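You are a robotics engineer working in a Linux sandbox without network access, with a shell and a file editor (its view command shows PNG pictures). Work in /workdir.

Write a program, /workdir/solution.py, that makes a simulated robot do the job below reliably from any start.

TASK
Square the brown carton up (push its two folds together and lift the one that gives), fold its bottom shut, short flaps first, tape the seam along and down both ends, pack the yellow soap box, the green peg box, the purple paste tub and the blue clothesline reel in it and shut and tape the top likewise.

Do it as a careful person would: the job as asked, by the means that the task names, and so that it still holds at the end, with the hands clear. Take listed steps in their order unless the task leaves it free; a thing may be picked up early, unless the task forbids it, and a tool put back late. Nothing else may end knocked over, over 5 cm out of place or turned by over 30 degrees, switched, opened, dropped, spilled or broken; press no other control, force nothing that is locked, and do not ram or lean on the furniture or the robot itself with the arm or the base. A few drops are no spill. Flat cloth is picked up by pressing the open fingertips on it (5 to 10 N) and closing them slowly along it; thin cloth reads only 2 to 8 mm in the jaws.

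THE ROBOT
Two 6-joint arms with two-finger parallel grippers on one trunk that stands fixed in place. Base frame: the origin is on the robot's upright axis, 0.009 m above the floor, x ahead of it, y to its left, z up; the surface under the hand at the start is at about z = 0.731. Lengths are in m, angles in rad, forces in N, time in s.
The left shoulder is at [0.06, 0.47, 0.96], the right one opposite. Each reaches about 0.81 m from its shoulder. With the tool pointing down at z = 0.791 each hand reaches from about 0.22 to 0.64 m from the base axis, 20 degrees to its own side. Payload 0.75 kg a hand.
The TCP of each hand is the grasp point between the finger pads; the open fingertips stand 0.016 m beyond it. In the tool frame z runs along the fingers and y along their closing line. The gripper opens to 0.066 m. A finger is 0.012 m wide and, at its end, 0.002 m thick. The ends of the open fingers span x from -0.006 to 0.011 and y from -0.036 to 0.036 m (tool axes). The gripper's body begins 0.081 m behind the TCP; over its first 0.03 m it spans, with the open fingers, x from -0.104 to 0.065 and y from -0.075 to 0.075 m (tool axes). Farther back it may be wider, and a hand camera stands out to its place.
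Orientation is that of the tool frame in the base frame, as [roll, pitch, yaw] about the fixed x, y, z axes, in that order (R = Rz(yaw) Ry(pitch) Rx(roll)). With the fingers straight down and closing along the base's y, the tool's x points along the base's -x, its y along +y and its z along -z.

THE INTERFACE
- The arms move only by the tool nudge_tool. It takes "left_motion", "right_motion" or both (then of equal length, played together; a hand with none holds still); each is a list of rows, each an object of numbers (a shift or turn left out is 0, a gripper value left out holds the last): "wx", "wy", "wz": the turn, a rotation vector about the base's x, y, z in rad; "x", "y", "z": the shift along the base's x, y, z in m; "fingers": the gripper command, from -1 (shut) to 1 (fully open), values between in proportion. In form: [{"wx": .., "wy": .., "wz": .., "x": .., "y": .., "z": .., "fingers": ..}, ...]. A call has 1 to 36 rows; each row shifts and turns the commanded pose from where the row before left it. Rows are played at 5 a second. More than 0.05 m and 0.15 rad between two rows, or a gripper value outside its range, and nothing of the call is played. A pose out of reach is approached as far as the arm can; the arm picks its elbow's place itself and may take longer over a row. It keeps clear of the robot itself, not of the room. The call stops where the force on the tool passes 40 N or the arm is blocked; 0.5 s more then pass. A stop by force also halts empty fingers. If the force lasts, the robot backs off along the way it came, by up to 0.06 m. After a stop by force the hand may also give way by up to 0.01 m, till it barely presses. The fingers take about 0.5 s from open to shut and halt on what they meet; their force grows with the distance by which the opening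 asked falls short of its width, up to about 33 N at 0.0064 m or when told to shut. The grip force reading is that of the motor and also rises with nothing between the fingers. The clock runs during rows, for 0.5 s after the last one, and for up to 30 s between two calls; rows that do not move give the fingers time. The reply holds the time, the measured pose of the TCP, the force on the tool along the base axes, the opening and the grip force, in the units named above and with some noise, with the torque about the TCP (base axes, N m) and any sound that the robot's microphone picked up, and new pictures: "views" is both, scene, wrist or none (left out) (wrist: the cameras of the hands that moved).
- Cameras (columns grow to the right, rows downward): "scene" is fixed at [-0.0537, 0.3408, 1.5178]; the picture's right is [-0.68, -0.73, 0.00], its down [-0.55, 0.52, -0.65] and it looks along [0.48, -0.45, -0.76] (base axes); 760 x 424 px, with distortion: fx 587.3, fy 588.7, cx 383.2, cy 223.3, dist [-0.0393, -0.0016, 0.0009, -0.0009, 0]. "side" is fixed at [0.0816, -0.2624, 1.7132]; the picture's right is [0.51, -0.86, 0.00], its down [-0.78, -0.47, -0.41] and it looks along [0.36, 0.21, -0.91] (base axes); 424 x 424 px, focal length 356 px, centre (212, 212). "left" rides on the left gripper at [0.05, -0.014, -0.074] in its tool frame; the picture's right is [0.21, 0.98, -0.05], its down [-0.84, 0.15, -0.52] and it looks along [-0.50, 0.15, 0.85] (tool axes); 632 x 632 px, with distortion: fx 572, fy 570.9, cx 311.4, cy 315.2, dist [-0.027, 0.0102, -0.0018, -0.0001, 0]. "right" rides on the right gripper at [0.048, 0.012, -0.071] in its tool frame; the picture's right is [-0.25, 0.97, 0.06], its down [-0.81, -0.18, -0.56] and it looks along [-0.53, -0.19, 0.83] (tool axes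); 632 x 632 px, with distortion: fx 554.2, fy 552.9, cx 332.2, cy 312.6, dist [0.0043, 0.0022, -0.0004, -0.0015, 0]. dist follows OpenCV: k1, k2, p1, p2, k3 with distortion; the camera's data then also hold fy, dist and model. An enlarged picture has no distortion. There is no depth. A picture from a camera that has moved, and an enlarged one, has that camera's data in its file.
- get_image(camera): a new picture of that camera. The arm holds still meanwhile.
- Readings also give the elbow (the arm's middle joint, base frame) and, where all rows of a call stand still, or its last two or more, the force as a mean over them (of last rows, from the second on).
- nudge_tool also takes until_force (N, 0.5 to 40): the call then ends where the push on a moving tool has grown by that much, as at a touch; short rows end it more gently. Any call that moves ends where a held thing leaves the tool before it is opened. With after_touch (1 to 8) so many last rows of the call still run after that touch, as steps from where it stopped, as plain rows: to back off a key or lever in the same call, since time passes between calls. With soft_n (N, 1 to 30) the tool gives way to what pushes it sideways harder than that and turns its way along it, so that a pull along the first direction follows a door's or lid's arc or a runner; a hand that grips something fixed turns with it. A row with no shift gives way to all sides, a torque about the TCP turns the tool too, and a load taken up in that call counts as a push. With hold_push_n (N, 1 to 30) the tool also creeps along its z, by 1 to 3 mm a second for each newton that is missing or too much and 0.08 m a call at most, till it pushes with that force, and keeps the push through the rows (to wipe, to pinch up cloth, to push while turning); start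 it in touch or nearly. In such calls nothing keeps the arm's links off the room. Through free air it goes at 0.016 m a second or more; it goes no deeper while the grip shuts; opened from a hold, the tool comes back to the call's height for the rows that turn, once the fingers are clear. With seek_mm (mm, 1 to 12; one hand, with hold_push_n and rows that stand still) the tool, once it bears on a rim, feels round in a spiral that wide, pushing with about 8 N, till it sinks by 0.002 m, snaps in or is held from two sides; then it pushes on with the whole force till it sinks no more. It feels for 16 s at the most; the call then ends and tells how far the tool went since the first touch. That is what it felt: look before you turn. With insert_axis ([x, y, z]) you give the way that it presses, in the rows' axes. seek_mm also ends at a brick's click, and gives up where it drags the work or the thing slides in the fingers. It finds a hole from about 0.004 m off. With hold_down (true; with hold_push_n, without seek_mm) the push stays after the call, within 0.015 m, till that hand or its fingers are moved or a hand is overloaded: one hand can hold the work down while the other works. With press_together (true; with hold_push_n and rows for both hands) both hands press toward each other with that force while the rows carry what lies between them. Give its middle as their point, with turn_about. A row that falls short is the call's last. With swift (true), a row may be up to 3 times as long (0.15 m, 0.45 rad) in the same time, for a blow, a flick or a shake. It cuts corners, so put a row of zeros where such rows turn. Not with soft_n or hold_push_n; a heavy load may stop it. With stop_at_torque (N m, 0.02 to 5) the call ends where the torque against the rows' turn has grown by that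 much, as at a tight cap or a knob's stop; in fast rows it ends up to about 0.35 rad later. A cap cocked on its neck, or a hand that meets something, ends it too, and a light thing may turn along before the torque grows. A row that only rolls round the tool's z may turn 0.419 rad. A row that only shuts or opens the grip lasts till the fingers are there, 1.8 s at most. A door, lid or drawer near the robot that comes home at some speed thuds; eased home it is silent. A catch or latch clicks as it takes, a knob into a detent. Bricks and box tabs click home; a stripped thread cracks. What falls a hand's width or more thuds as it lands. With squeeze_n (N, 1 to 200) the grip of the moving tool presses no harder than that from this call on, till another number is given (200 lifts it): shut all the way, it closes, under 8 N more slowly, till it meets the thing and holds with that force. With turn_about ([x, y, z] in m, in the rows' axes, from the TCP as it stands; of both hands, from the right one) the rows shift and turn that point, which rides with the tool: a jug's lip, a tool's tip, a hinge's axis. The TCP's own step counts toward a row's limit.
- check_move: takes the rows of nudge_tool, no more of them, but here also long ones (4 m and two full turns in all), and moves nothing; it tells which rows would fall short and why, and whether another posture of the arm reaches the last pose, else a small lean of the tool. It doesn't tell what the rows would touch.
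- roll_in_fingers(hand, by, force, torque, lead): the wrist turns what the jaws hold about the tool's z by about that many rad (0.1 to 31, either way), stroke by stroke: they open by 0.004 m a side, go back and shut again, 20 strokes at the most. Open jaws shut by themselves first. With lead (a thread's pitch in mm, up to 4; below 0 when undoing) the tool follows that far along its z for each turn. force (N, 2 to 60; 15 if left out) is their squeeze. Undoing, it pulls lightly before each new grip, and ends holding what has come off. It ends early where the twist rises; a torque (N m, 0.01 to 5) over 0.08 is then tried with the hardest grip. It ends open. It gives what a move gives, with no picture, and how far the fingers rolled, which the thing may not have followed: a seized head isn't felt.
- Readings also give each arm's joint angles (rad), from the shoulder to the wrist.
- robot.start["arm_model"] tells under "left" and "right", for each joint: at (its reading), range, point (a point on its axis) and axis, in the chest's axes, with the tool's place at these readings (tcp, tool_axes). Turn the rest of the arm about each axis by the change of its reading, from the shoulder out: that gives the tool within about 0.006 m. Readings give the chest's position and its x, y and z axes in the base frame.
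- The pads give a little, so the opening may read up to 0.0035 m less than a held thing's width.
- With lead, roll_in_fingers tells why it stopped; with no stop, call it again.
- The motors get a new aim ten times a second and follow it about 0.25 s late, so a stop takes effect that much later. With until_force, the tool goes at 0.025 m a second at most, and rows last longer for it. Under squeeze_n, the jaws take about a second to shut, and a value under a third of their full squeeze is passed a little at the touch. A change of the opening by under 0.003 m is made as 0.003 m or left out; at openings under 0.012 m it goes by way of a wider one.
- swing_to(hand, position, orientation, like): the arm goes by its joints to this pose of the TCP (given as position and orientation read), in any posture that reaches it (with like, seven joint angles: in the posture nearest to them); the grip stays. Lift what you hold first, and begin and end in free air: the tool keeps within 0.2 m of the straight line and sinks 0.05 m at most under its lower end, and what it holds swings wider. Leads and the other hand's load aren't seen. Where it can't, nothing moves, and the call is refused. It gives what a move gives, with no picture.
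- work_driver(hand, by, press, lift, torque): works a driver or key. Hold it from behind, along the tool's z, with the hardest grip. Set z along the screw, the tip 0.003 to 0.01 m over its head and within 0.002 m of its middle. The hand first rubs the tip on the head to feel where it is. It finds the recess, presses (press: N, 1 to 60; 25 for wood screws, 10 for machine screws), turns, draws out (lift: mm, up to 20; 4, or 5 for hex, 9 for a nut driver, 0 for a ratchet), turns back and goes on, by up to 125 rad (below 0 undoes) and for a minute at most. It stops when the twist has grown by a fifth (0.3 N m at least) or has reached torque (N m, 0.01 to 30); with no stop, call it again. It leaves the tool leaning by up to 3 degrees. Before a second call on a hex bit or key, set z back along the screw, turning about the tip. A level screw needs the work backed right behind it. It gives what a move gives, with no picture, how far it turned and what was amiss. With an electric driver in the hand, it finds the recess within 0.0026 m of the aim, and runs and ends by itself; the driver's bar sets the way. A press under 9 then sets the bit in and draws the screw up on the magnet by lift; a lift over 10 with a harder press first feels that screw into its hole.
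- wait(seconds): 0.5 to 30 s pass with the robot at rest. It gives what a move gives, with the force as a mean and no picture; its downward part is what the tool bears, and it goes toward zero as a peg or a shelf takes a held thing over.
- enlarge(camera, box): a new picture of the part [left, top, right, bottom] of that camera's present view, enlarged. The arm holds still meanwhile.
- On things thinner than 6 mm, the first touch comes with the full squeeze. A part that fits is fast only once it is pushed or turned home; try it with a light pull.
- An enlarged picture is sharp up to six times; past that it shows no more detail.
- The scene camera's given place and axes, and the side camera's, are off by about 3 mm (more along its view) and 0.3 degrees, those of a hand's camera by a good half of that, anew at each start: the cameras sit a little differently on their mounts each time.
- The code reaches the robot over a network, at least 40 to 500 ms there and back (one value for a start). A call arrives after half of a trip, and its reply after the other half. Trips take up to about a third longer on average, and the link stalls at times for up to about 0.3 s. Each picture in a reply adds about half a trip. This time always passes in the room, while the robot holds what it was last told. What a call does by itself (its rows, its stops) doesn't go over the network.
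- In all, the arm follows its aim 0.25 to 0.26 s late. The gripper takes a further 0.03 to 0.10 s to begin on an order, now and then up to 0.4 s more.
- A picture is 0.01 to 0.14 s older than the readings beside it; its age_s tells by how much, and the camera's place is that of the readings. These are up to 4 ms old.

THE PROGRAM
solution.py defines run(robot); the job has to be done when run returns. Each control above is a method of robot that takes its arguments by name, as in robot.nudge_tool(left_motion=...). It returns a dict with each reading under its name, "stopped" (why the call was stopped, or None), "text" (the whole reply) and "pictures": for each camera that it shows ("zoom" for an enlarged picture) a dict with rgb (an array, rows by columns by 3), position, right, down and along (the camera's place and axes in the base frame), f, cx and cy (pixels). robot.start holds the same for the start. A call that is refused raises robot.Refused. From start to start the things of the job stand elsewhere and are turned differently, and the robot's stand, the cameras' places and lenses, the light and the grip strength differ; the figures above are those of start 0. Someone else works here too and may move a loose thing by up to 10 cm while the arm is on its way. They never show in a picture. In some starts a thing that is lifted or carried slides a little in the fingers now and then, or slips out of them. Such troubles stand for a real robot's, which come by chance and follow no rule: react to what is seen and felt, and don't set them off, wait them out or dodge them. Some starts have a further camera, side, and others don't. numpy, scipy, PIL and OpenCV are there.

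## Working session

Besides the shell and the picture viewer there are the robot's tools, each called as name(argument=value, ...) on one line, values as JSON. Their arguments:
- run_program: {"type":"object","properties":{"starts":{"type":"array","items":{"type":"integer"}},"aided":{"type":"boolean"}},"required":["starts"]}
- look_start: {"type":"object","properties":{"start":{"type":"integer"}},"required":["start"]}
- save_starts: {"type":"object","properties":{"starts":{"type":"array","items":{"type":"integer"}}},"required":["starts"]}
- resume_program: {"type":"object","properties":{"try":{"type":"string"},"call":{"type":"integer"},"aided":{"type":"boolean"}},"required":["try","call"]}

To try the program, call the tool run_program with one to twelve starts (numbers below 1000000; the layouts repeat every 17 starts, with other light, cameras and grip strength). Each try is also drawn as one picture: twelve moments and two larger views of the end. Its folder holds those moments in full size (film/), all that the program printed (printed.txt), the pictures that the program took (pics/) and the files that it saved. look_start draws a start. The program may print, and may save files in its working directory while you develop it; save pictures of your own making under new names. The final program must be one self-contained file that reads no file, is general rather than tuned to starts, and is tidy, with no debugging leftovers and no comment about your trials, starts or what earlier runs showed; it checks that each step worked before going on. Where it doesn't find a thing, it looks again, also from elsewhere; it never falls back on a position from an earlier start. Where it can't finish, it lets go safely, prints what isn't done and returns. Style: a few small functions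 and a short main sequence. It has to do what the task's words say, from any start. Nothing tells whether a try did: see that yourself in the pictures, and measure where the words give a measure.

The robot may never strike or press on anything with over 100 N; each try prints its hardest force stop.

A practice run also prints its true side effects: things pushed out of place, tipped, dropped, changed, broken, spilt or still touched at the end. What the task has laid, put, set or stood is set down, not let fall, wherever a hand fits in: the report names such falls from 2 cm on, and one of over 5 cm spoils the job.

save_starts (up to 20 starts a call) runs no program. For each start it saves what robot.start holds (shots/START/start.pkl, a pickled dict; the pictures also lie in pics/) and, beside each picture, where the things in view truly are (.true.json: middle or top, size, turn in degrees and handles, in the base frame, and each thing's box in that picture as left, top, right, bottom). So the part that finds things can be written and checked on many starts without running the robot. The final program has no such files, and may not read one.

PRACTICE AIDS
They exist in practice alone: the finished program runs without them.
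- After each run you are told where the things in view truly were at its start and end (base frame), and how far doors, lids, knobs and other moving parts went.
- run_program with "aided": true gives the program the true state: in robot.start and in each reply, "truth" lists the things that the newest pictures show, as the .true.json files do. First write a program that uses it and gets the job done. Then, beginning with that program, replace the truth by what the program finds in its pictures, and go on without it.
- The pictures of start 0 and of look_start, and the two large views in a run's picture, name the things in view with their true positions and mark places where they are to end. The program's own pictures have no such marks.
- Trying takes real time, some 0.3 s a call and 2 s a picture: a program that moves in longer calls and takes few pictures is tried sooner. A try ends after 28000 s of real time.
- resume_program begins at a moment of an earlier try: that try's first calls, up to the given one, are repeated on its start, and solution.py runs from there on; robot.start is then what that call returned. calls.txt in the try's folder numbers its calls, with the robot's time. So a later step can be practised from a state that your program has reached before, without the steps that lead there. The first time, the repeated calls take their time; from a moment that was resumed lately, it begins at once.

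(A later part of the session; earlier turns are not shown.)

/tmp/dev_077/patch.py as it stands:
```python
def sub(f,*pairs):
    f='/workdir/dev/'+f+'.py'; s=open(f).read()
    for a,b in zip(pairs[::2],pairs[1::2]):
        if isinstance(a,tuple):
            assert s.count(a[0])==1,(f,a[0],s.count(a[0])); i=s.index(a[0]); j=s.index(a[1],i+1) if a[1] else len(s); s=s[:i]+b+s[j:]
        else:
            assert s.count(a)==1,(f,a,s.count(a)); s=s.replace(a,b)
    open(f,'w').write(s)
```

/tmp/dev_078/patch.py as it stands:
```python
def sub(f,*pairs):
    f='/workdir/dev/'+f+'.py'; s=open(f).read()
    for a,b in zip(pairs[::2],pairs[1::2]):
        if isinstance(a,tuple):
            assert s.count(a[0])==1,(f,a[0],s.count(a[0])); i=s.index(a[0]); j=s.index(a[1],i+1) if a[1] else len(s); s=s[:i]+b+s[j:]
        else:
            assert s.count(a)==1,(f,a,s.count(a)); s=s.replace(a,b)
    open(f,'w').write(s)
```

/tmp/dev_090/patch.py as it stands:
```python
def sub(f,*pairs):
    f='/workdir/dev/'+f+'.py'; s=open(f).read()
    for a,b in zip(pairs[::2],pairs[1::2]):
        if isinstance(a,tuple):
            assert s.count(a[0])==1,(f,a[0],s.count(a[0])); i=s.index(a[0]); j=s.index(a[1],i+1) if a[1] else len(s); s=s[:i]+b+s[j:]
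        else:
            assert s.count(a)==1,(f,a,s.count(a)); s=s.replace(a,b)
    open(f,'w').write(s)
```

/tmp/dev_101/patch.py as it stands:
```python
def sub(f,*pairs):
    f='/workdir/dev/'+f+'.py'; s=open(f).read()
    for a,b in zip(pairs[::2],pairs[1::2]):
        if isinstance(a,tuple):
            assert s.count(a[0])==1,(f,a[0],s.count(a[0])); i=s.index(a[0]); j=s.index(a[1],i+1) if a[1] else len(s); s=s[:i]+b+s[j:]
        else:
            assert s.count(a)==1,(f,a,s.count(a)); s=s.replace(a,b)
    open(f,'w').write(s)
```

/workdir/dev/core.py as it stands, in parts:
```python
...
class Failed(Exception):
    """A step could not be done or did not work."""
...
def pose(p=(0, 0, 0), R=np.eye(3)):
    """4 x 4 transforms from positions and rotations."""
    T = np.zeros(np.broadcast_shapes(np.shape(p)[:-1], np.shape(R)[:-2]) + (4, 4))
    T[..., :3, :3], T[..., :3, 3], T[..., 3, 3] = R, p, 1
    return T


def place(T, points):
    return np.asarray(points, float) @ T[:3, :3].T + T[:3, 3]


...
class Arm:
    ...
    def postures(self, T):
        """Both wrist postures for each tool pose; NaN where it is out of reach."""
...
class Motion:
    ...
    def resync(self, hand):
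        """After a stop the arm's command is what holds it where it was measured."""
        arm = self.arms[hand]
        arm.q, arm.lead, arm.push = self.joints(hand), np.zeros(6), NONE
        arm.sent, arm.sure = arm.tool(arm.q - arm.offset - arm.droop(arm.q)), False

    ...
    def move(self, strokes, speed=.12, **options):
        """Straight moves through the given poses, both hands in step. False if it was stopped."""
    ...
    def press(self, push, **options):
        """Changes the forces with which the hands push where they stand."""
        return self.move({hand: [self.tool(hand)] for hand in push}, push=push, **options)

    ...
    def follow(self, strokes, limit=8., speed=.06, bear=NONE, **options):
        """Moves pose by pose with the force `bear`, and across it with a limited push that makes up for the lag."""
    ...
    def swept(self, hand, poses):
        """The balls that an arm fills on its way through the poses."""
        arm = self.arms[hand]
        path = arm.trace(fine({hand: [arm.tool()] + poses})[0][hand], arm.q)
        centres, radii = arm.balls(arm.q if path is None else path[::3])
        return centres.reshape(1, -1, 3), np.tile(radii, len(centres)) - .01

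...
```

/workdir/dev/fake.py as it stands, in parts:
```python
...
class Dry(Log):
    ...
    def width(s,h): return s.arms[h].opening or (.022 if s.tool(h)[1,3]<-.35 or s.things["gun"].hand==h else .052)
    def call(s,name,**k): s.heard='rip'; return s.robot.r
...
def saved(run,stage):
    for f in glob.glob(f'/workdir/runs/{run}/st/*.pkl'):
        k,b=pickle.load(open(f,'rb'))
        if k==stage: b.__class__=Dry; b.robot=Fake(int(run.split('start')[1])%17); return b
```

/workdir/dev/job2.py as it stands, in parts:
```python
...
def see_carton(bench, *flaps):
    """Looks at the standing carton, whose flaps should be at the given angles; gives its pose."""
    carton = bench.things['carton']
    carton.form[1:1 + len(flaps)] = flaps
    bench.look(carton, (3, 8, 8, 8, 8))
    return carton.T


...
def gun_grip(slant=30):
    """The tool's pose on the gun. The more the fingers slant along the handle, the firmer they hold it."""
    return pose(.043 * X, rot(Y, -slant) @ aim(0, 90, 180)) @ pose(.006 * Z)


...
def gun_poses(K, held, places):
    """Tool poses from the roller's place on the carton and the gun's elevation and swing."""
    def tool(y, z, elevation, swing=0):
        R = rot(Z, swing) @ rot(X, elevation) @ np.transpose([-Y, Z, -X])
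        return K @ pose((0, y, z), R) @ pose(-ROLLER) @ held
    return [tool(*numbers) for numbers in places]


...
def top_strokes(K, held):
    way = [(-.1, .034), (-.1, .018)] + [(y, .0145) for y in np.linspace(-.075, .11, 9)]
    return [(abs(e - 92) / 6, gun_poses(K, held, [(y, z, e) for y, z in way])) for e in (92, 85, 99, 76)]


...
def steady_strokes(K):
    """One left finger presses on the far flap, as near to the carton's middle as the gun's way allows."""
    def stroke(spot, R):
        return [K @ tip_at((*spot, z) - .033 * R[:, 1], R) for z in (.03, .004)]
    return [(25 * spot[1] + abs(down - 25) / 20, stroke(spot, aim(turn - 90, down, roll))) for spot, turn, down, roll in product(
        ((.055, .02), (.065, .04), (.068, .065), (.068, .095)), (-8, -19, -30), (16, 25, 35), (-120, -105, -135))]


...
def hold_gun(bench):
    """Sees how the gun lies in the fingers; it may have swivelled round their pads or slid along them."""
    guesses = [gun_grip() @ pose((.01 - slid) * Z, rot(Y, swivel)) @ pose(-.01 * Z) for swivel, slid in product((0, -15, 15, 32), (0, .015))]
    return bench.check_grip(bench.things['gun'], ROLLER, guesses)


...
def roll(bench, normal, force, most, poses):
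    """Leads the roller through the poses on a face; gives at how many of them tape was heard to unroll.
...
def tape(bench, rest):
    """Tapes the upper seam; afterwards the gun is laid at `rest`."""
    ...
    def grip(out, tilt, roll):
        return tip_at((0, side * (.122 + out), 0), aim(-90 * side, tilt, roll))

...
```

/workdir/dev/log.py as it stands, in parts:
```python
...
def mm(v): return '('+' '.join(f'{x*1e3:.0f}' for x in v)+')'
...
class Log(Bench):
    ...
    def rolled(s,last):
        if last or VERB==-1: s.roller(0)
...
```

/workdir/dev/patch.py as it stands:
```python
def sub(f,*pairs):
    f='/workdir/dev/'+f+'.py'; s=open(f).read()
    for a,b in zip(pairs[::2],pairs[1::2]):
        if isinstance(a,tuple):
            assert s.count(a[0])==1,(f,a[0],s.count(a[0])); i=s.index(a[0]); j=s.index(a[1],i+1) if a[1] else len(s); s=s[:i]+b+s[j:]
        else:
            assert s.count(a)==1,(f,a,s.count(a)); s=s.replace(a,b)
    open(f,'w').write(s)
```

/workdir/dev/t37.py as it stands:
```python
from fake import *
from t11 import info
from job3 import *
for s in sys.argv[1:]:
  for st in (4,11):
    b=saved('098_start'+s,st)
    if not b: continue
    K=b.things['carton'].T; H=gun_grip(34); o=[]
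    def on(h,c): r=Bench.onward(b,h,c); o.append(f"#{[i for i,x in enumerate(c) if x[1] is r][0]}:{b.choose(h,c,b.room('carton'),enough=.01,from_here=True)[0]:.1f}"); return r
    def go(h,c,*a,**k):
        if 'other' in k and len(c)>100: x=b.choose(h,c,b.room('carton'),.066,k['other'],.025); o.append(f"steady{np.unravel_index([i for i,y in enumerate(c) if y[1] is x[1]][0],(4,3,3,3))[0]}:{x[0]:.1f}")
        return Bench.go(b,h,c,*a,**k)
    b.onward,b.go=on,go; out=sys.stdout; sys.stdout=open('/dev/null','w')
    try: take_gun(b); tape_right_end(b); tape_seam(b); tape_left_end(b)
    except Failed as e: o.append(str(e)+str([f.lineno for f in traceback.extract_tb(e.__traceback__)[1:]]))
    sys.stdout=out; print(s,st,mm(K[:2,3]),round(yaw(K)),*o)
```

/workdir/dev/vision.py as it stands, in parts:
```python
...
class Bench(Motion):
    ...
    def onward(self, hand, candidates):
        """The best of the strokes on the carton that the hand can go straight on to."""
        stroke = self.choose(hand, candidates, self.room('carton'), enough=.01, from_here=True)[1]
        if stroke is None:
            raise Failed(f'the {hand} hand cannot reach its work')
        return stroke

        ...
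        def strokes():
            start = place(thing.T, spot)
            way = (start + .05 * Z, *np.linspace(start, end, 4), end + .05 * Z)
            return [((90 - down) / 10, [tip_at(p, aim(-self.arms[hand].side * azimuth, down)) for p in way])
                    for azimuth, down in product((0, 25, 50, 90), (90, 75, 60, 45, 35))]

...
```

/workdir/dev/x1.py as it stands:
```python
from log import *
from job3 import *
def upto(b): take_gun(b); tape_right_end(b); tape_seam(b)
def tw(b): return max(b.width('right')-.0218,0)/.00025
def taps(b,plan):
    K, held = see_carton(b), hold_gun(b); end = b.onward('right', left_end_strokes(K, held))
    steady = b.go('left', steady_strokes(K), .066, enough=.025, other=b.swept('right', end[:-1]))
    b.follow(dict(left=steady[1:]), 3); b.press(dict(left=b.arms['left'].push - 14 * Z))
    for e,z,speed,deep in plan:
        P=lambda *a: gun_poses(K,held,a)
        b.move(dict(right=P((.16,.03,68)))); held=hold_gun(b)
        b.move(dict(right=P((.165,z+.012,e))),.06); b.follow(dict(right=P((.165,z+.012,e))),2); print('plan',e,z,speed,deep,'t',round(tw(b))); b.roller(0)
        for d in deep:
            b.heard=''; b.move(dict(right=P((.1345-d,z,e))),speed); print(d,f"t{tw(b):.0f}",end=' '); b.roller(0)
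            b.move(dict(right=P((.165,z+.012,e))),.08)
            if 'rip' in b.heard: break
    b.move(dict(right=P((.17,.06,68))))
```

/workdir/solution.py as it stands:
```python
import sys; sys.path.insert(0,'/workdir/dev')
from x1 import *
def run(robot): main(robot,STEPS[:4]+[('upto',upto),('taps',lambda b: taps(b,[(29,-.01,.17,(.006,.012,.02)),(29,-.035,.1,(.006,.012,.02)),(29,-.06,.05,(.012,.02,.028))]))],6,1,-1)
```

```bash
cd /workdir/dev && cat > p.py <<'E'
from patch import sub
sub('job2',
('def right_end_strokes','def top_strokes'),
'''def right_end_strokes(K, held):
    def stroke(e):
        dabs = ((-.156, -.026, e), (-.13, -.038, e), (-.152, .002, e), (-.13, -.009, e), (-.152, 0, e))
        return gun_poses(K, held, [(-.17, .04, 105), *dabs, (-.145, .034, e), (-.11, .036, 100)])
    return [((130 - e) / 10, stroke(e)) for e in (130, 120, 108)]


''',
('def ready_gun','def tape_seam'),
'''def trim_gun(bench):
    """Sees how the gun hangs in the fingers. If it has swivelled, a looser grip lets it swing back."""
    held, here = hold_gun(bench), bench.tool('right')
    if place(held, .01 * Z)[2] > -.003:
        raise Failed('the gun has slid in the fingers')
    if held[0, 2] > gun_grip(41)[0, 2]:
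        G = pose(.02 * Z) @ here @ inv(held)
        stroke = bench.onward('right', [(abs(turn) / 10, [G @ pose(R=rot(Z, turn)) @ gun_grip(10), G @ gun_grip()]) for turn in (0, 12, -12)])
        bench.move(dict(right=stroke[:1]))
        for squeeze in (12, 200):
            bench.grip(dict(right=0), squeeze_n=squeeze)
        bench.move(dict(right=stroke[1:]))
        held = hold_gun(bench)
    return held


def tape_right_end(bench):
    K, held = bench.things['carton'].T, gun_grip(34)
    bench.go('right', [(a + b, end + top) for (a, end), (b, top) in product(right_end_strokes(K, held), top_strokes(K, held))])
    held, K = trim_gun(bench), see_carton(bench)
    end = bench.onward('right', right_end_strokes(K, held))
    bench.move(dict(right=end[:2]))
    for on, off in (end[2:4], end[4:6]):
        roll(bench, K[:3, 1], 4.5, 6.5, [on])
        bench.move(dict(right=[off]), .05, push=dict(right=NONE))
    bench.move(dict(right=end[6:]), .06)


''',
'''    K, held = see_carton(bench), hold_gun(bench)
    end = bench.onward''','''    held, K = trim_gun(bench), see_carton(bench)
    end = bench.onward''')
sub('x1','K, held = see_carton(b), hold_gun(b);','K, held = see_carton(b), trim_gun(b);',"; held=hold_gun(b)\n","\n")
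E
python3 p.py; rm -rf ../runs/104_start32/st; python3 t37.py 26 27 30
```

```text
26 4 (348 -228) 18 #0:0.0 #0:0.0 #3:0.8 steady2:2.3
26 11 (424 -177) 24 #0:0.0 #0:4.7 #6:1.1 steady2:2.3
27 4 (340 -236) 17 #0:0.0 #0:0.0 #3:0.6 steady3:2.5
27 11 (398 -232) 19 #0:0.0 #0:3.8 #3:0.5 steady3:3.3
30 4 (316 -218) 19 #0:0.0 #0:0.0 #6:0.8 steady1:1.5
30 11 (390 -199) 24 #0:0.0 #0:4.5 #6:1.6 steady2:1.7
```

resume_program(try="098_start32", call=297, aided=true)

```text
start 32: the program ran to its end; ended at 791 s after 114 calls; force stops 0; side effects: none; picture: runs/105_start32/film.png
truly, at the start (base frame, m): brown carton middle [0.375, -0.163, 0.741], turned -93.0 degrees; yellow soap box middle [0.276, 0.077, 0.768], turned 104.0 degrees; brown carton inside top [0.33, -0.161, 0.828], turned -93.0 degrees; green peg box middle [0.362, 0.127, 0.77], turned -40.0 degrees; purple paste tub middle [0.457, 0.09, 0.77], turned 47.0 degrees; blue clothesline reel middle [0.4, 0.178, 0.771], turned -71.0 degrees; goods board middle [0.36, 0.12, 0.746], turned -68.0 degrees; brown carton left bottom flap middle [0.287, -0.124, 0.748], turned to 0.0 degrees (shut 90.0, open 0.0); brown carton left wall middle [0.377, -0.128, 0.748], turned to 2.0 degrees (shut 90.0, open 0.0); brown carton front bottom flap middle [0.281, -0.159, 0.741], turned to 0.0 degrees (shut 90.0, open 0.0); brown carton left top flap middle [0.467, -0.133, 0.748], turned to 0.0 degrees (shut 90.0, open 0.0); brown carton front top flap middle [0.469, -0.168, 0.741], turned to 0.0 degrees (shut 90.0, open 0.0); brown carton back bottom flap middle [0.273, -0.328, 0.751], turned to 0.0 degrees (shut 90.0, open 0.0); brown carton back wall middle [0.366, -0.333, 0.751], turned to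 178.0 degrees (shut 90.0, open 0.0); brown carton back top flap middle [0.46, -0.338, 0.751], turned to 0.0 degrees (shut 90.0, open 0.0); carton leaflet middle [0.694, -0.122, 0.872], turned -87.0 degrees
truly, at the end (base frame, m): brown carton middle [0.264, -0.272, 0.876], turned -71.0 degrees; yellow soap box middle [0.276, 0.077, 0.768], turned 104.0 degrees; brown carton inside top [0.346, -0.244, 0.921], turned -71.0 degrees; green peg box middle [0.362, 0.127, 0.77], turned -40.0 degrees; purple paste tub middle [0.457, 0.09, 0.77], turned 47.0 degrees; blue clothesline reel middle [0.4, 0.178, 0.771], turned -71.0 degrees; red tape gun middle [0.425, -0.559, 0.768], turned 48.0 degrees; brown carton left bottom flap middle [0.32, -0.173, 0.923], turned to 89.9 degrees (shut 90.0, open 0.0); brown carton left wall middle [0.308, -0.131, 0.876], turned to 87.7 degrees (shut 90.0, open 0.0); brown carton back bottom flap middle [0.389, -0.236, 0.927], turned to 90.2 degrees (shut 90.0, open 0.0); brown carton back wall middle [0.43, -0.222, 0.876], turned to 92.3 degrees (shut 90.0, open 0.0); brown carton front bottom flap middle [0.305, -0.258, 0.927], turned to 90.2 degrees (shut 90.0, open 0.0); brown carton right wall middle [0.386, -0.362, 0.876], turned to 87.7 degrees (shut 90.0, open 0.0); brown carton left top flap middle [0.308, -0.131, 0.786], turned to -0.0 degrees (shut 90.0, open 0.0); brown carton right bottom flap middle [0.374, -0.321, 0.92], turned to 94.0 degrees (shut 90.0, open 0.0); brown carton front top flap middle [0.265, -0.271, 0.782], turned to 1.3 degrees (shut 90.0, open 0.0)
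truly, parts that move: brown carton left bottom flap turns from 90 (shut) to 0 (open) degrees: 0 at the start, 0 to 90 on the way, 89.9 at the end; brown carton left wall turns from 90 (shut) to 0 (open) degrees: 2 at the start, 2 to 87.7 on the way, 87.7 at the end; brown carton front bottom flap turns from 90 (shut) to 0 (open) degrees: 0 at the start, 0 to 90.3 on the way, 90.2 at the end; brown carton left top flap turns from 90 (shut) to 0 (open) degrees: 0 at the start, 0 to 0 on the way, -0 at the end; brown carton front top flap turns from 90 (shut) to 0 (open) degrees: 0 at the start, 0 to 1.8 on the way, 1.3 at the end; brown carton back bottom flap turns from 90 (shut) to 0 (open) degrees: 0 at the start, 0 to 90.3 on the way, 90.2 at the end; brown carton back wall turns from 90 (shut) to 0 (open) degrees: 178 at the start, 92.3 to 178 on the way, 92.3 at the end; brown carton back top flap turns from 90 (shut) to 0 (open) degrees: 0 at the start, 0 to 0.5 on the way, 0.5 at the end
!! 387 a pose is out of reach ['<lambda>:3', 'taps:12', 'move:334']
FAILED 411 taps
```

```bash
cd /workdir && dev/l 105_start32 318 | sed 's/roller ([^)]*) true//'
```

```text
320 held(39 -6 -5)a35 w22 gun q0.88 (428 -499)-162 err (-2 3 -2)(-6 3 -1)
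323 carton q0.98 (345 -246)18 err (-2 2 -3) r(0 0 -1) -2/-2 91/90 90/90 91/90 94/94
r 3N-4t0>5    327  (-5 -137 -47) e126 sw2 ln-1 a34 tw4 rl2 w23.0 F[ 0.2  3.6 0.7]
r 4N-4t2>4    331  (0 -138 -18) e127 sw0 ln-1 a35 tw5 rl1 w22.9 F[0.   3.8  0. ]
336 carton q0.94 (346 -246)18 err (-1 2 -3) r(0 0 -1) -2/-2 91/90 90/90 90/90 94/94
340 held(36 -7 -6)a39 w22 gun q0.85 (400 -421)-161 err (-2 2 -3)(-3 3 -4)
r 5N3t0>0    345  (1 -101 14) e91 sw-1 ln0 a39 tw1 rl-2 w21.9 F[ 0.1 0.5 -6.3]
r 6N0t0>0    348  (2 -74 14) e92 sw-1 ln0 a39 tw0 rl0 w21.9 F[ 1.4 -1.8 -8.1]
r 7N-0t0>0    351  (1 -52 15) e92 sw-1 ln0 a39 tw0 rl0 w21.9 F[0.8  0.8 -6.7]
r 6N1t0>0    354  (1 -25 14) e92 sw2 ln0 a39 tw0 rl2 w21.9 F[ 1.5 -1.3 -6.2]
r 6N1t0>0    359  (3 -2 14) e92 sw-2 ln1 a39 tw0 rl-2 w21.9 F[ 0.4 0.9 -5.9]
r 7N1t0>0    362  (2 21 14) e92 sw-2 ln1 a38 tw0 rl-1 w21.9 F[0.4  1.3 -7.2]
r 7N1t0>0    365  (0 45 14) e92 sw-1 ln1 a39 tw0 rl0 w21.9 F[ 2.4 0.2 -6.2]
r 7N1t0>0    368  (2 66 14) e92 sw0 ln0 a39 tw0 rl1 w21.9 F[0.9  0.5 -6.6]
r 6N1t0>0    371  (2 89 14) e92 sw0 ln0 a39 tw0 rl1 w21.9 F[-1.2  0.7 -6.5]
r 7N1t0>0    374  (1 112 13) e92 sw0 ln0 a39 tw0 rl1 w21.9 F[-1.2 0.1 -5.4]
== 376 done: upto
379 carton q0.99 (344 -247)18 err (-3 2 -1) r(0 0 -1) -2/-2 88/90 90/90 87/90 93/94
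383 held(38 -5 -6)a38 w22 gun q0.77 (325 -177)-164 err (-1 0 -3)(-9 6 -4)
!! 387 a pose is out of reach ['<lambda>:3', 'taps:12', 'move:334']
392 held(38 -1 -8)a39 w22 gun q0.85 (272 -39)-160 err (-3 0 -1)(-3 2 -3)
[393] snap    398 held(40 -4 -12)a43 w22 gun q0.82 (462 -537)46 err (-12 6 2)(2 4 2)
407 gun q0.84 (372 -635)48 err (-4 5 2)(-2 5 2)
FAILED 411 taps
```

```bash
cd /workdir/dev && cat > t38.py <<'E'
from fake import *
from job3 import *
b=saved('105_start32',5); a=b.arms['right']; K=b.things['carton'].T; print(np.degrees(a.q).round())
for al in (30,38):
  H=gun_grip(al)
  for p in ((.16,.03,68),(.165,.002,29),(.15,.002,29),(.15,.002,17),(.13,-.04,17),(.13,-.04,5),(.15,-.03,5)):
    T=gun_poses(K,H,[p])[0]; w=T[:3,3]-HAND*T[:3,2]; print(al,p,mm(w),round(norm(w-a.shoulder),3),np.degrees(a.postures(T)[0]).round())
E
python3 t38.py
```

```text
[ 64. -16. 104. -40.  57.  58.]
30 (0.16, 0.03, 68) (112 -73 1233) 0.484 [ 83.   8.  85. -62.  77.  61.]
30 (0.165, 0.002, 29) (61 82 1094) 0.568 [ 90.  45.  52. -75.  96.  34.]
30 (0.15, 0.002, 29) (66 68 1094) 0.554 [ 89.  41.  59. -75.  95.  37.]
30 (0.15, 0.002, 17) (56 96 1041) 0.572 [ 90.  52.  50. -79.  99.  28.]
30 (0.13, -0.04, 17) (63 77 999) 0.548 [ 90.  50.  62. -78.  97.  38.]
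30 (0.13, -0.04, 5) (57 94 941) 0.565 [ 90.  60.  54. -83. 100.  29.]
30 (0.15, -0.03, 5) (51 113 951) 0.584 [ 91.  64.  42. -84. 101.  22.]
38 (0.16, 0.03, 68) (124 -61 1253) 0.508 [ 81.  11.  77. -54.  82.  55.]
38 (0.165, 0.002, 29) (69 105 1105) 0.593 [ 89.  53.  35. -73. 105.  26.]
38 (0.15, 0.002, 29) (74 91 1105) 0.58 [ 89.  48.  45. -71. 103.  31.]
38 (0.15, 0.002, 17) (64 121 1048) 0.598 [ 90.  61.  30. -79. 108.  18.]
38 (0.13, -0.04, 17) (70 102 1006) 0.574 [ 89.  56.  49. -75. 104.  31.]
38 (0.13, -0.04, 5) (64 120 943) 0.591 [ 90.  68.  37. -82. 108.  20.]
38 (0.15, -0.03, 5) (58 139 953) 0.609 [ 90.  73.  24. -84.  nan  13.]
```

```bash
cd /workdir/dev && sed -i 's/\.165,z+\.012/.155,z+.008/g' x1.py && cat ../solution.py | tail -1
```

```text
def run(robot): main(robot,STEPS[:4]+[('upto',upto),('taps',lambda b: taps(b,[(29,-.01,.17,(.006,.012,.02)),(29,-.035,.1,(.006,.012,.02)),(29,-.06,.05,(.012,.02,.028))]))],6,1,-1)
```

resume_program(try="105_start32", call=376, aided=true)

```text
start 32: the program ran to its end; ended at 803 s after 62 calls; force stops 0; side effects: parcel gun is still touched; parcel back bottom is still touched; picture: runs/106_start32/film.png
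truly, at the start (base frame, m): brown carton middle [0.375, -0.163, 0.741], turned -93.0 degrees; yellow soap box middle [0.276, 0.077, 0.768], turned 104.0 degrees; brown carton inside top [0.33, -0.161, 0.828], turned -93.0 degrees; green peg box middle [0.362, 0.127, 0.77], turned -40.0 degrees; purple paste tub middle [0.457, 0.09, 0.77], turned 47.0 degrees; blue clothesline reel middle [0.4, 0.178, 0.771], turned -71.0 degrees; goods board middle [0.36, 0.12, 0.746], turned -68.0 degrees; brown carton left bottom flap middle [0.287, -0.124, 0.748], turned to 0.0 degrees (shut 90.0, open 0.0); brown carton left wall middle [0.377, -0.128, 0.748], turned to 2.0 degrees (shut 90.0, open 0.0); brown carton front bottom flap middle [0.281, -0.159, 0.741], turned to 0.0 degrees (shut 90.0, open 0.0); brown carton left top flap middle [0.467, -0.133, 0.748], turned to 0.0 degrees (shut 90.0, open 0.0); brown carton front top flap middle [0.469, -0.168, 0.741], turned to 0.0 degrees (shut 90.0, open 0.0); brown carton back bottom flap middle [0.273, -0.328, 0.751], turned to 0.0 degrees (shut 90.0, open 0.0); brown carton back wall middle [0.366, -0.333, 0.751], turned to 178.0 degrees (shut 90.0, open 0.0); brown carton back top flap middle [0.46, -0.338, 0.751], turned to 0.0 degrees (shut 90.0, open 0.0); carton leaflet middle [0.694, -0.122, 0.872], turned -87.0 degrees
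truly, at the end (base frame, m): brown carton middle [0.267, -0.276, 0.876], turned -70.0 degrees; yellow soap box middle [0.276, 0.077, 0.768], turned 104.0 degrees; brown carton inside top [0.349, -0.246, 0.921], turned -70.0 degrees; green peg box middle [0.362, 0.127, 0.77], turned -40.0 degrees; purple paste tub middle [0.457, 0.09, 0.77], turned 47.0 degrees; blue clothesline reel middle [0.4, 0.178, 0.771], turned -71.0 degrees; red tape gun middle [0.297, -0.077, 1.122], turned -60.0 degrees; brown carton left bottom flap middle [0.322, -0.176, 0.923], turned to 89.9 degrees (shut 90.0, open 0.0); brown carton back bottom flap middle [0.392, -0.238, 0.927], turned to 90.1 degrees (shut 90.0, open 0.0); brown carton left wall middle [0.309, -0.135, 0.876], turned to 87.7 degrees (shut 90.0, open 0.0); brown carton back wall middle [0.433, -0.223, 0.876], turned to 92.3 degrees (shut 90.0, open 0.0); brown carton front bottom flap middle [0.308, -0.261, 0.927], turned to 90.1 degrees (shut 90.0, open 0.0); brown carton right bottom flap middle [0.378, -0.323, 0.92], turned to 94.0 degrees (shut 90.0, open 0.0); brown carton left top flap middle [0.309, -0.135, 0.786], turned to 0.0 degrees (shut 90.0, open 0.0); brown carton back top flap middle [0.432, -0.223, 0.782], turned to 0.7 degrees (shut 90.0, open 0.0); brown carton right wall middle [0.391, -0.364, 0.876], turned to 87.7 degrees (shut 90.0, open 0.0)
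truly, parts that move: brown carton left bottom flap turns from 90 (shut) to 0 (open) degrees: 0 at the start, 0 to 90 on the way, 89.9 at the end; brown carton left wall turns from 90 (shut) to 0 (open) degrees: 2 at the start, 2 to 87.7 on the way, 87.7 at the end; brown carton front bottom flap turns from 90 (shut) to 0 (open) degrees: 0 at the start, 0 to 90.3 on the way, 90.1 at the end; brown carton left top flap turns from 90 (shut) to 0 (open) degrees: 0 at the start, 0 to 0 on the way, 0 at the end; brown carton front top flap turns from 90 (shut) to 0 (open) degrees: 0 at the start, 0 to 1.8 on the way, 1.7 at the end; brown carton back bottom flap turns from 90 (shut) to 0 (open) degrees: 0 at the start, 0 to 90.3 on the way, 90.1 at the end; brown carton back wall turns from 90 (shut) to 0 (open) degrees: 178 at the start, 92.3 to 178 on the way, 92.3 at the end; brown carton back top flap turns from 90 (shut) to 0 (open) degrees: 0 at the start, 0 to 0.7 on the way, 0.7 at the end
```

```bash
cd /workdir && dev/l 106_start32 318 | sed 's/roller ([^)]*) true//'
```

```text
379 carton q0.98 (344 -247)18 err (-3 2 -1) r(0 0 -1) -2/-2 89/90 90/90 90/90 93/94
383 held(41 -2 -9)a37 w22 gun q0.83 (322 -175)-165 err (-4 2 1)(-15 5 0)
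plan 29 0.01 0.17 (0.006, 0.012, 0.02) t 0
391  (9 151 3) e28 sw2 ln2 a39 tw1 rl0 w21.9 F[0.3 0.1 1. ]
0.006 t4    394  (1 134 -22) e31 sw-1 ln1 a37 tw-3 rl-3 w22.9 F[ 0.1 -1.2 0.7]
0.012 t7    398  (2 135 -30) e34 sw-2 ln-1 a37 tw-6 rl-5 w23.5 F[ 0.4 0.3  1.1]
r 0.02 t9    402  (4 135 -37) e37 sw-2 ln-2 a37 tw-8 rl-6 w24.1 F[0.8 -1.   1.9]
plan 29 0.035 0.1 (0.006, 0.012, 0.02) t 4
408  (19 159 -38) e33 sw5 ln-2 a43 tw-4 rl-3 w22.9 F[ 0.9 0.4  2.3]
0.006 t6    411  (21 135 -57) e34 sw3 ln-4 a42 tw-6 rl-5 w23.2 F[0.7 0.   1. ]
0.012 t6    415  (18 135 -58) e35 sw2 ln-4 a41 tw-7 rl-6 w23.4 F[0.7 0.6  0.2]
0.02 t10    419  (12 134 -65) e37 sw-2 ln-5 a39 tw-8 rl-8 w24.4 F[-1.  -2.3  0.7]
plan 29 0.06 0.05 (0.012, 0.02, 0.028) t 4
425  (16 162 -66) e34 sw0 ln-4 a41 tw-5 rl-6 w22.9 F[1.1 0.4 1.5]
0.012 t6    428  (16 135 -85) e35 sw-1 ln-5 a41 tw-6 rl-7 w23.2 F[0.6 -1.   0.9]
0.02 t10    432  (10 135 -91) e38 sw-3 ln-5 a39 tw-9 rl-9 w24.4 F[0.7 -2.2  0.8]
0.028 t15    436  (11 136 -98) e40 sw-4 ln-6 a39 tw-11 rl-10 w25.5 F[-1.  -3.2  1.9]
[438] snap == 438 done: taps
```

```bash
cd /workdir/dev && cat > p.py <<'E'
from patch import sub
sub('core',
'    def leave(self','''    def tap(self, hand, shift):
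        """A quick step there and back."""
        rows = [dict(zip('xyz', map(float, share * shift))) for share in (1, 0, -.5, -.5)]
        if self.call('nudge_tool', **{hand + '_motion': rows})['stopped']:
            self.resync(hand)

    def leave(self''')
sub('job2',
('def right_end_strokes','def top_strokes'),
'''def right_end_strokes(K, held):
    return [((130 - e) / 10, gun_poses(K, held, [(-.17, .04, 105), *((-.152, z, e) for z in (-.04, -.014, .034)), (-.11, .036, 100)]))
            for e in (130, 120, 108)]


''',
('        way = ((.12, .028, 68)','        return gun_poses(K, held, [(*numbers'),
'''        way = ((.125, .028, 68), (.146, .024, 48), (.151, -.016, e), (.151, -.041, e), (.134, -.046, 58), (.16, -.045, 58), (.15, .06, 75))
''',
('def roll(','def trim_gun'),
'''def dab(bench, normal, poses):
    """From each pose, taps the roller on a wall till tape is heard to unroll.

    If the gun has twisted in the jaws, which prises them open, the wrist makes up for that.
    """
    for T in poses:
        bench.heard, way = '', np.sign(np.cross(Z, bench.arms['right'].push_at) @ (normal @ T[:3, :3]))
        for nearer in (0, .005, .01, .015):
            twisted = np.clip((bench.width('right') - .0218) / .00025, 0, 12)
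            bench.follow(dict(right=[pose(nearer * normal) @ T @ pose(R=rot(Z, way * twisted))] * 2), 2)
            bench.rolled(0)  # dev
            bench.tap('right', .048 * normal)
            if 'rip' in bench.heard:
                break


def roll(bench, poses):
    """Rolls along the top, the deeper where no tape is heard to unroll; gives at how many of the poses it was heard."""
    sunk, laid = 0, 0
    for T in poses:
        bench.heard = ''
        for _ in range(5):
            bench.follow(dict(right=[pose(-sunk * Z) @ T]), 3, .04, -7 * Z)
            give, short = bench.arms['right'].give()[2, 2], -bench.lag('right')[2]
            print(f'{7 + short / give:.0f}N{(sunk - short) * 1e3:.0f}', end=' ')  # dev
            if 'rip' in bench.heard or short > 4 * give or sunk - short > .016:
                sunk -= max(short - 3 * give, 0)
                break
            sunk += np.clip(1.5 * give - short, .002, .011)
        laid += 'rip' in bench.heard
    bench.rolled(1)  # dev
    return laid


''',
('    bench.move(dict(right=end[:2]))\n    for on','def tape_seam'),
'''    bench.move(dict(right=end[:1]))
    dab(bench, K[:3, 1], end[1:3])
    bench.move(dict(right=end[3:]), .06, push=dict(right=NONE))


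''',
'roll(bench, -Z, 6.5, 11, top[1:5])','roll(bench, top[1:5])','roll(bench, -Z, 7, 11, top[5:])','roll(bench, top[5:])',
("    bench.follow(dict(right=end[2:3]), 2, .05)","    bench.leave('left', K, (0, 0, .04), (.12, .15, .1))\n    bench.move(dict(right=end[8:])"),
'''    dab(bench, -K[:3, 1], end[2:4])
    bench.move(dict(right=end[4:6]), .05, push=dict(right=NONE))
''','end[8:]','end[6:]')
E
python3 p.py; rm -rf ../runs/10[56]_start32/st; python3 t37.py 26 27 30; cd ..; dev/stub 5 1 -1
```

```text
26 4 (348 -228) 18 #0:0.0 #0:0.0 #3:0.6 steady2:2.3
26 11 (424 -177) 24 #0:0.0 #0:4.7 #6:1.9 steady2:2.3
27 4 (340 -236) 17 #0:0.0 #0:0.0 #3:0.4 steady3:2.5
27 11 (398 -232) 19 #0:0.0 #0:3.8 #3:0.4 steady3:3.3
30 4 (316 -218) 19 #0:0.0 #0:0.0 #6:0.8 steady1:1.5
30 11 (390 -199) 24 #0:0.0 #0:4.5 #6:0.8 steady2:1.7
```

resume_program(try="098_start32", call=297, aided=true)

```text
start 32: the program ran to its end; ended at 876 s after 171 calls; force stops 0; side effects: none; picture: runs/107_start32/film.png
truly, at the start (base frame, m): brown carton middle [0.375, -0.163, 0.741], turned -93.0 degrees; yellow soap box middle [0.276, 0.077, 0.768], turned 104.0 degrees; brown carton inside top [0.33, -0.161, 0.828], turned -93.0 degrees; green peg box middle [0.362, 0.127, 0.77], turned -40.0 degrees; purple paste tub middle [0.457, 0.09, 0.77], turned 47.0 degrees; blue clothesline reel middle [0.4, 0.178, 0.771], turned -71.0 degrees; goods board middle [0.36, 0.12, 0.746], turned -68.0 degrees; brown carton left bottom flap middle [0.287, -0.124, 0.748], turned to 0.0 degrees (shut 90.0, open 0.0); brown carton left wall middle [0.377, -0.128, 0.748], turned to 2.0 degrees (shut 90.0, open 0.0); brown carton front bottom flap middle [0.281, -0.159, 0.741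], turned to 0.0 degrees (shut 90.0, open 0.0); brown carton left top flap middle [0.467, -0.133, 0.748], turned to 0.0 degrees (shut 90.0, open 0.0); brown carton front top flap middle [0.469, -0.168, 0.741], turned to 0.0 degrees (shut 90.0, open 0.0); brown carton back bottom flap middle [0.273, -0.328, 0.751], turned to 0.0 degrees (shut 90.0, open 0.0); brown carton back wall middle [0.366, -0.333, 0.751], turned to 178.0 degrees (shut 90.0, open 0.0); brown carton back top flap middle [0.46, -0.338, 0.751], turned to 0.0 degrees (shut 90.0, open 0.0); carton leaflet middle [0.694, -0.122, 0.872], turned -87.0 degrees
truly, at the end (base frame, m): brown carton middle [0.351, -0.323, 0.876], turned -45.0 degrees; yellow soap box middle [0.276, 0.077, 0.768], turned 104.0 degrees; brown carton inside top [0.412, -0.262, 0.921], turned -45.0 degrees; green peg box middle [0.362, 0.127, 0.77], turned -40.0 degrees; purple paste tub middle [0.457, 0.09, 0.77], turned 47.0 degrees; blue clothesline reel middle [0.4, 0.178, 0.771], turned -71.0 degrees; brown carton right bottom flap middle [0.471, -0.319, 0.92], turned to 93.6 degrees (shut 90.0, open 0.0); brown carton right wall middle [0.501, -0.351, 0.876], turned to 87.7 degrees (shut 90.0, open 0.0); brown carton front bottom flap middle [0.382, -0.293, 0.926], turned to 90.2 degrees (shut 90.0, open 0.0); brown carton back bottom flap middle [0.448, -0.236, 0.926], turned to 90.2 degrees (shut 90.0, open 0.0); red tape gun middle [0.479, -0.657, 0.768], turned 49.0 degrees; brown carton left wall middle [0.329, -0.178, 0.876], turned to 87.7 degrees (shut 90.0, open 0.0); brown carton right top flap middle [0.501, -0.351, 0.786], turned to 0.0 degrees (shut 90.0, open 0.0); brown carton left bottom flap middle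 [0.358, -0.21, 0.923], turned to 89.9 degrees (shut 90.0, open 0.0); brown carton back wall middle [0.478, -0.206, 0.876], turned to 92.3 degrees (shut 90.0, open 0.0); brown carton front top flap middle [0.352, -0.323, 0.782], turned to 1.3 degrees (shut 90.0, open 0.0)
truly, parts that move: brown carton left bottom flap turns from 90 (shut) to 0 (open) degrees: 0 at the start, 0 to 90 on the way, 89.9 at the end; brown carton left wall turns from 90 (shut) to 0 (open) degrees: 2 at the start, 2 to 87.7 on the way, 87.7 at the end; brown carton front bottom flap turns from 90 (shut) to 0 (open) degrees: 0 at the start, 0 to 90.3 on the way, 90.2 at the end; brown carton left top flap turns from 90 (shut) to 0 (open) degrees: 0 at the start, 0 to 0 on the way, -0 at the end; brown carton front top flap turns from 90 (shut) to 0 (open) degrees: 0 at the start, 0 to 1.8 on the way, 1.3 at the end; brown carton back bottom flap turns from 90 (shut) to 0 (open) degrees: 0 at the start, 0 to 90.3 on the way, 90.2 at the end; brown carton back wall turns from 90 (shut) to 0 (open) degrees: 178 at the start, 92.3 to 178 on the way, 92.3 at the end; brown carton back top flap turns from 90 (shut) to 0 (open) degrees: 0 at the start, -0.2 to 0.4 on the way, 0.1 at the end
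!! 466 the tape has a gap ['tape_bottom:531', 'tape:434', 'check_tape:422']
FAILED 468 taping the bottom
```

```bash
cd /workdir && dev/l 107_start32 318 | sed 's/roller ([^)]*) true//'
```

```text
320 held(39 -7 -5)a35 w22 gun q0.87 (427 -500)-162 err (-2 3 -3)(-6 2 -2)
323 carton q0.98 (345 -246)18 err (-2 2 -3) r(0 0 -1) -2/-2 91/90 90/90 91/90 94/94
328  (-2 -153 -40) e130 sw-1 ln0 a35 tw0 rl-1 w21.9 F[0.8 0.4 0.3]
r    333  (10 -164 -19) e127 sw-3 ln-5 a39 tw5 rl3 w22.7 F[0.4 0.   0.7]
r    338 carton q0.90 (346 -240)19 err (-1 1 -3) r(0 0 -1) -2/-2 91/90 90/90 90/90 94/94
342 held(35 -6 -9)a41 w22 gun q0.82 (393 -421)-159 err (-3 3 -3)(-2 3 0)
r 5N4 r 6N3 r 5N5 r 5N4    350  (5 -14 13) e96 sw-4 ln0 a42 tw-3 rl-1 w22.4 F[ 0.3 0.2 -5. ]
5N5 r 7N8 r 7N8 r 7N8 r 7N9 r 7N8 1N22    361  (5 134 -6) e94 sw-1 ln-2 a45 tw-2 rl1 w22.1 F[-1.2 0.  -2.4]
367 held(38 -3 -12)a46 w22 gun q0.73 (317 -171)-162 err (-3 2 -1)(-7 2 -1)
[368] snap    375 held(40 -2 -9)a33 w22 gun q0.77 (313 -179)-164 err (-3 3 1)(-5 4 1)
378 carton q0.99 (349 -256)19 err (-3 2 -1) r(0 0 -1) -2/-2 88/90 90/90 90/90 93/94
386  (4 150 -15) e17 sw0 ln1 a35 tw1 rl0 w21.9 F[1.5 0.8 0.9]
r    391  (-2 166 -47) e19 sw-11 ln0 a30 tw-8 rl-6 w23.7 F[0.2 0.3  1.1]
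396  (4 174 -50) e19 sw-21 ln0 a29 tw-8 rl-7 w23.9 F[-1.1  1.1  3.5]
401  (0 176 -50) e21 sw-24 ln-1 a28 tw-9 rl-8 w24.0 F[0.5 0.9  1.9]
406  (3 179 -46) e22 sw-29 ln-1 a28 tw-9 rl-8 w24.0 F[0.3 0.3 0.2]
[411] snap    414 held(36 -2 -11)a38 w23 gun q0.78 (290 -92)-164 err (-3 2 -1)(-9 2 0)
420 held(33 -5 -15)a47 w22 gun q0.71 (513 -636)50 err (-12 8 3)(-7 3 2)
429 gun q0.82 (426 -734)49 err (-5 5 2)(-3 3 2)
440 carton q0.97 (412 -262)45 err (-3 3 1) r(0 0 0) -2/-2 91/90 90/90 91/90 93/94
tint 53 53 53 53 52 52 52 52 53 53 53 53 54 55 55 55 55 54 54 0 0 0 0 0 24
450 carton q0.97 (410 -263)45 err (-5 2 4) r(0 0 0) -2/-2 90/90 90/90 91/90 93/94
tint 54 53 53 53 52 52 52 52 53 53 53 53 54 55 55 55 55 54 55 0 0 0 0 0 38
462 carton q0.96 (409 -261)45 err (-6 4 4) r(0 0 0) -2/-2 86/90 90/90 86/90 93/94
tint 54 53 53 53 53 54 54 55 56 56 57 57 57 57 58 57 59 59 60 37 42 47 0 0 58
!! 466 the tape has a gap ['tape_bottom:531', 'tape:434', 'check_tape:422']
FAILED 468 taping the bottom
```

```bash
cd /workdir/dev
cat > p.py <<'E'
from patch import sub
sub('core',('    def tap(self','    def leave(self'),'')
sub('job2',
('def right_end_strokes','def steady_strokes'),
'''def right_end_strokes(K, held):
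    def stroke(e):
        dabs = ((-.156, -.028, e), (-.13, -.04, e), (-.152, .002, e), (-.13, -.009, e), (-.152, 0, e))
        return gun_poses(K, held, [(-.17, .04, 105), *dabs, (-.145, .034, e), (-.11, .036, 100)])
    return [((130 - e) / 10, stroke(e)) for e in (130, 120, 108)]


def top_strokes(K, held, first=0):
    way = [(-.1, .034), (-.1, .018)] + [(y, .0145) for y in np.linspace(-.075, .106, 8)]
    return [(abs(e - 91) / 6, gun_poses(K, held, [(y, z, e) for y, z in way[first:]])) for e in (91, 84, 98, 76)]


def left_end_strokes(K, held):
    def stroke(e, swing):
        way = ((.125, .028, 68), (.146, .024, 48), (.147, -.006, e + 10), (.13, -.011, e), (.13, -.03, e), (.13, -.048, e + 4),
               (.146, -.046, e + 14), (.135, -.046, 58), (.16, -.045, 58), (.15, .06, 75))
        return gun_poses(K, held, [(*numbers, swing) for numbers in way])
    return [((e - 5) / 10 + swing / 1.5, stroke(e, swing)) for e, swing in product((5, 10, 15, 21, 28, 35), (0, 3, 6))]


''',
('def dab(','def trim_gun'),
'''def roll(bench, normal, force, poses):
    """Leads the roller through the poses on a face; gives at how many of them tape was heard to unroll.

    While none is heard, it presses harder. On a wall the gun may twist down in the jaws, which prises them open;
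    the wrist makes up for that.
    """
    def twisted():
        return np.clip((bench.width('right') - .0218) / .00025, 0, 16) * norm(normal[:2])

    arm, sunk, heard = bench.arms['right'], 0, [False]
    for T in poses:
        bench.heard, sway = '', T[:3, :3] @ np.cross(Z, arm.push_at)
        for _ in range(8):
            turn = twisted()
            bench.follow(dict(right=[pose(sunk * normal) @ T @ pose(R=rot(Z, np.copysign(turn, sway[2])))]), 3, .04, force * normal)
            give, short = normal @ arm.give() @ normal, bench.lag('right') @ normal
            slack, too_hard = np.radians(twisted() - turn) * abs(sway @ normal), short - .4 * force * give
            print(f'{force + short / give:.0f}N{(sunk - short - slack) * 1e3:.0f}t{twisted():.0f}', end=' ')  # dev
            if 'rip' in bench.heard or heard[-1] or too_hard > 0 or turn > 15 or sunk - short - slack > .014:
                sunk -= max(too_hard, 0)
                if twisted() < turn + 3:
                    break
            else:
                sunk += np.clip(give - short, .002, .011) - slack
        heard.append('rip' in bench.heard)
        bench.rolled(T is poses[-1])  # dev
    return sum(heard)


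''',
('def trim_gun','def tape_tints'),
'''def trim_gun(bench):
    """Sees how the gun hangs in the fingers. If it has swivelled, a looser grip lets it swing back."""
    held, here = hold_gun(bench), bench.tool('right')
    if place(held, .01 * Z)[2] > -.003:
        raise Failed('the gun has slid in the fingers')
    if held[0, 2] > gun_grip(36)[0, 2]:
        G = pose(.01 * Z) @ here @ inv(held)
        stroke = bench.onward('right', [(abs(turn) / 10, [G @ pose(.045 * Z, rot(Z, turn)) @ gun_grip(6), G @ gun_grip()])
                                        for turn in (0, 12, -12)])
        bench.move(dict(right=stroke[:1]))
        for squeeze in (12, 200):
            bench.grip(dict(right=0), squeeze_n=squeeze)
        bench.move(dict(right=stroke[1:]))
        held = hold_gun(bench)
    return held


def tape_right_end(bench):
    K, held = bench.things['carton'].T, gun_grip(34)
    bench.go('right', [(a + b, end + top) for (a, end), (b, top) in product(right_end_strokes(K, held), top_strokes(K, held))])
    held, K = trim_gun(bench), see_carton(bench)
    end = bench.onward('right', right_end_strokes(K, held))
    bench.move(dict(right=end[:2]))
    for on, off in (end[2:4], end[4:6]):
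        roll(bench, K[:3, 1], 4.5, [on])
        bench.move(dict(right=[off]), .05, push=dict(right=NONE))
    bench.move(dict(right=end[6:]), .06)


def tape_seam(bench):
    """Runs the gun along the seam; the left hand leaves it once the tape holds the flaps."""
    K = see_carton(bench)
    top = bench.onward('right', top_strokes(K, hold_gun(bench)))
    bench.follow(dict(right=top[:1] * 2), 3)
    if roll(bench, -Z, 6.5, top[1:5]) < 2:
        raise Failed('the tape does not stick')
    bench.leave('left', K, (0, 0, .04), (.12, .15, .1))
    roll(bench, -Z, 6.5, bench.onward('right', top_strokes(see_carton(bench), hold_gun(bench), 5)))
    bench.leave('right', K, .015 * Z)


def tape_left_end(bench):
    """Runs the gun down the left end while the left hand steadies the carton, and cuts the tape."""
    held, K = trim_gun(bench), see_carton(bench)
    end = bench.onward('right', left_end_strokes(K, held))
    bench.move(dict(right=end[:2]), .06)
    bench.follow(dict(right=end[2:3]), 2, .05)
    steady = bench.go('left', steady_strokes(K), .066, enough=.02, other=bench.swept('right', end[3:7]))
    bench.follow(dict(left=steady[1:]), 3)
    bench.press(dict(left=bench.arms['left'].push - 18 * Z))
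    roll(bench, -K[:3, 1], 4.5, end[3:6])
    bench.move(dict(right=end[6:7]), .05, push=dict(right=NONE))
    bench.leave('left', K, (0, 0, .04), (.12, .15, .1))
    bench.move(dict(right=end[7:]), .06)


''',
'strokes(K, gun_grip(38))','strokes(K, gun_grip(33))',
'(-.016, -.028, -.04)','(-.013, -.024, -.034)',
'pose(.043 * X, rot(Y, -slant))','pose(.048 * X, rot(Y, -slant))',"- .005 * Z, pose(.043 * X)","- .005 * Z, pose(.048 * X)")
sub('t37',"k['other'],.025)","k['other'],.02)")
E
python3 p.py; python3 t37.py 26 27 30 31 32
```

```text
Traceback (most recent call last):
  File "/workdir/dev/p.py", line 3, in <module>
    sub('job2',
    ~~~^^^^^^^^
  File "/workdir/dev/patch.py", line 7, in sub
    assert s.count(a)==1,(f,a,s.count(a)); s=s.replace(a,b)
           ^^^^^^^^^^^^^
AssertionError: ('/workdir/dev/job2.py', 'pose(.043 * X, rot(Y, -slant))', 0)
Traceback (most recent call last):
  File "/workdir/dev/t37.py", line 14, in <module>
    try: take_gun(b); tape_right_end(b); tape_seam(b); tape_left_end(b)
                      ~~~~~~~~~~~~~~^^^
  File "/workdir/dev/job2.py", line 370, in tape_right_end
    dab(bench, K[:3, 1], end[1:3])
    ~~~^^^^^^^^^^^^^^^^^^^^^^^^^^^
  File "/workdir/dev/job2.py", line 325, in dab
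    bench.tap('right', .048 * normal)
    ^^^^^^^^^
AttributeError: 'Dry' object has no attribute 'tap'
```

```bash
cd /workdir/dev && sed -i "/^sub('core'/d; s/'pose(.043 \* X, rot(Y, -slant))','pose(.048 \* X, rot(Y, -slant))'/'pose(.043 * X, rot(Y, -slant)','pose(.048 * X, rot(Y, -slant)'/" p.py && python3 p.py; python3 t37.py 26 27 30 31 32
```

```text
26 4 (348 -228) 18 #0:0.0 #0:0.0 #0:0.0 #3:0.5 steady1:1.7
26 11 (424 -177) 24 #0:0.0 #0:4.7 #0:2.1 #12:2.3 steady1:1.5
27 4 (340 -236) 17 #0:0.0 #0:0.0 #0:0.0 #3:0.5 steady2:1.8
27 11 (398 -232) 19 #0:0.0 #0:4.0 #0:1.5 #6:1.4 steady3:2.5
30 4 (316 -218) 19 #0:0.0 #0:0.0 #0:0.0 #3:0.8 steady0:0.6
30 11 (390 -199) 24 #0:0.0 #0:4.6 #0:1.8 #9:2.8 steady1:1.1
31 4 (370 -232) 21 #0:0.0 #0:0.0 #0:0.0 #0:0.0 steady1:1.5
32 4 (344 -245) 18 #0:0.0 #0:0.0 #0:0.0 #0:0.0 steady1:1.5
```

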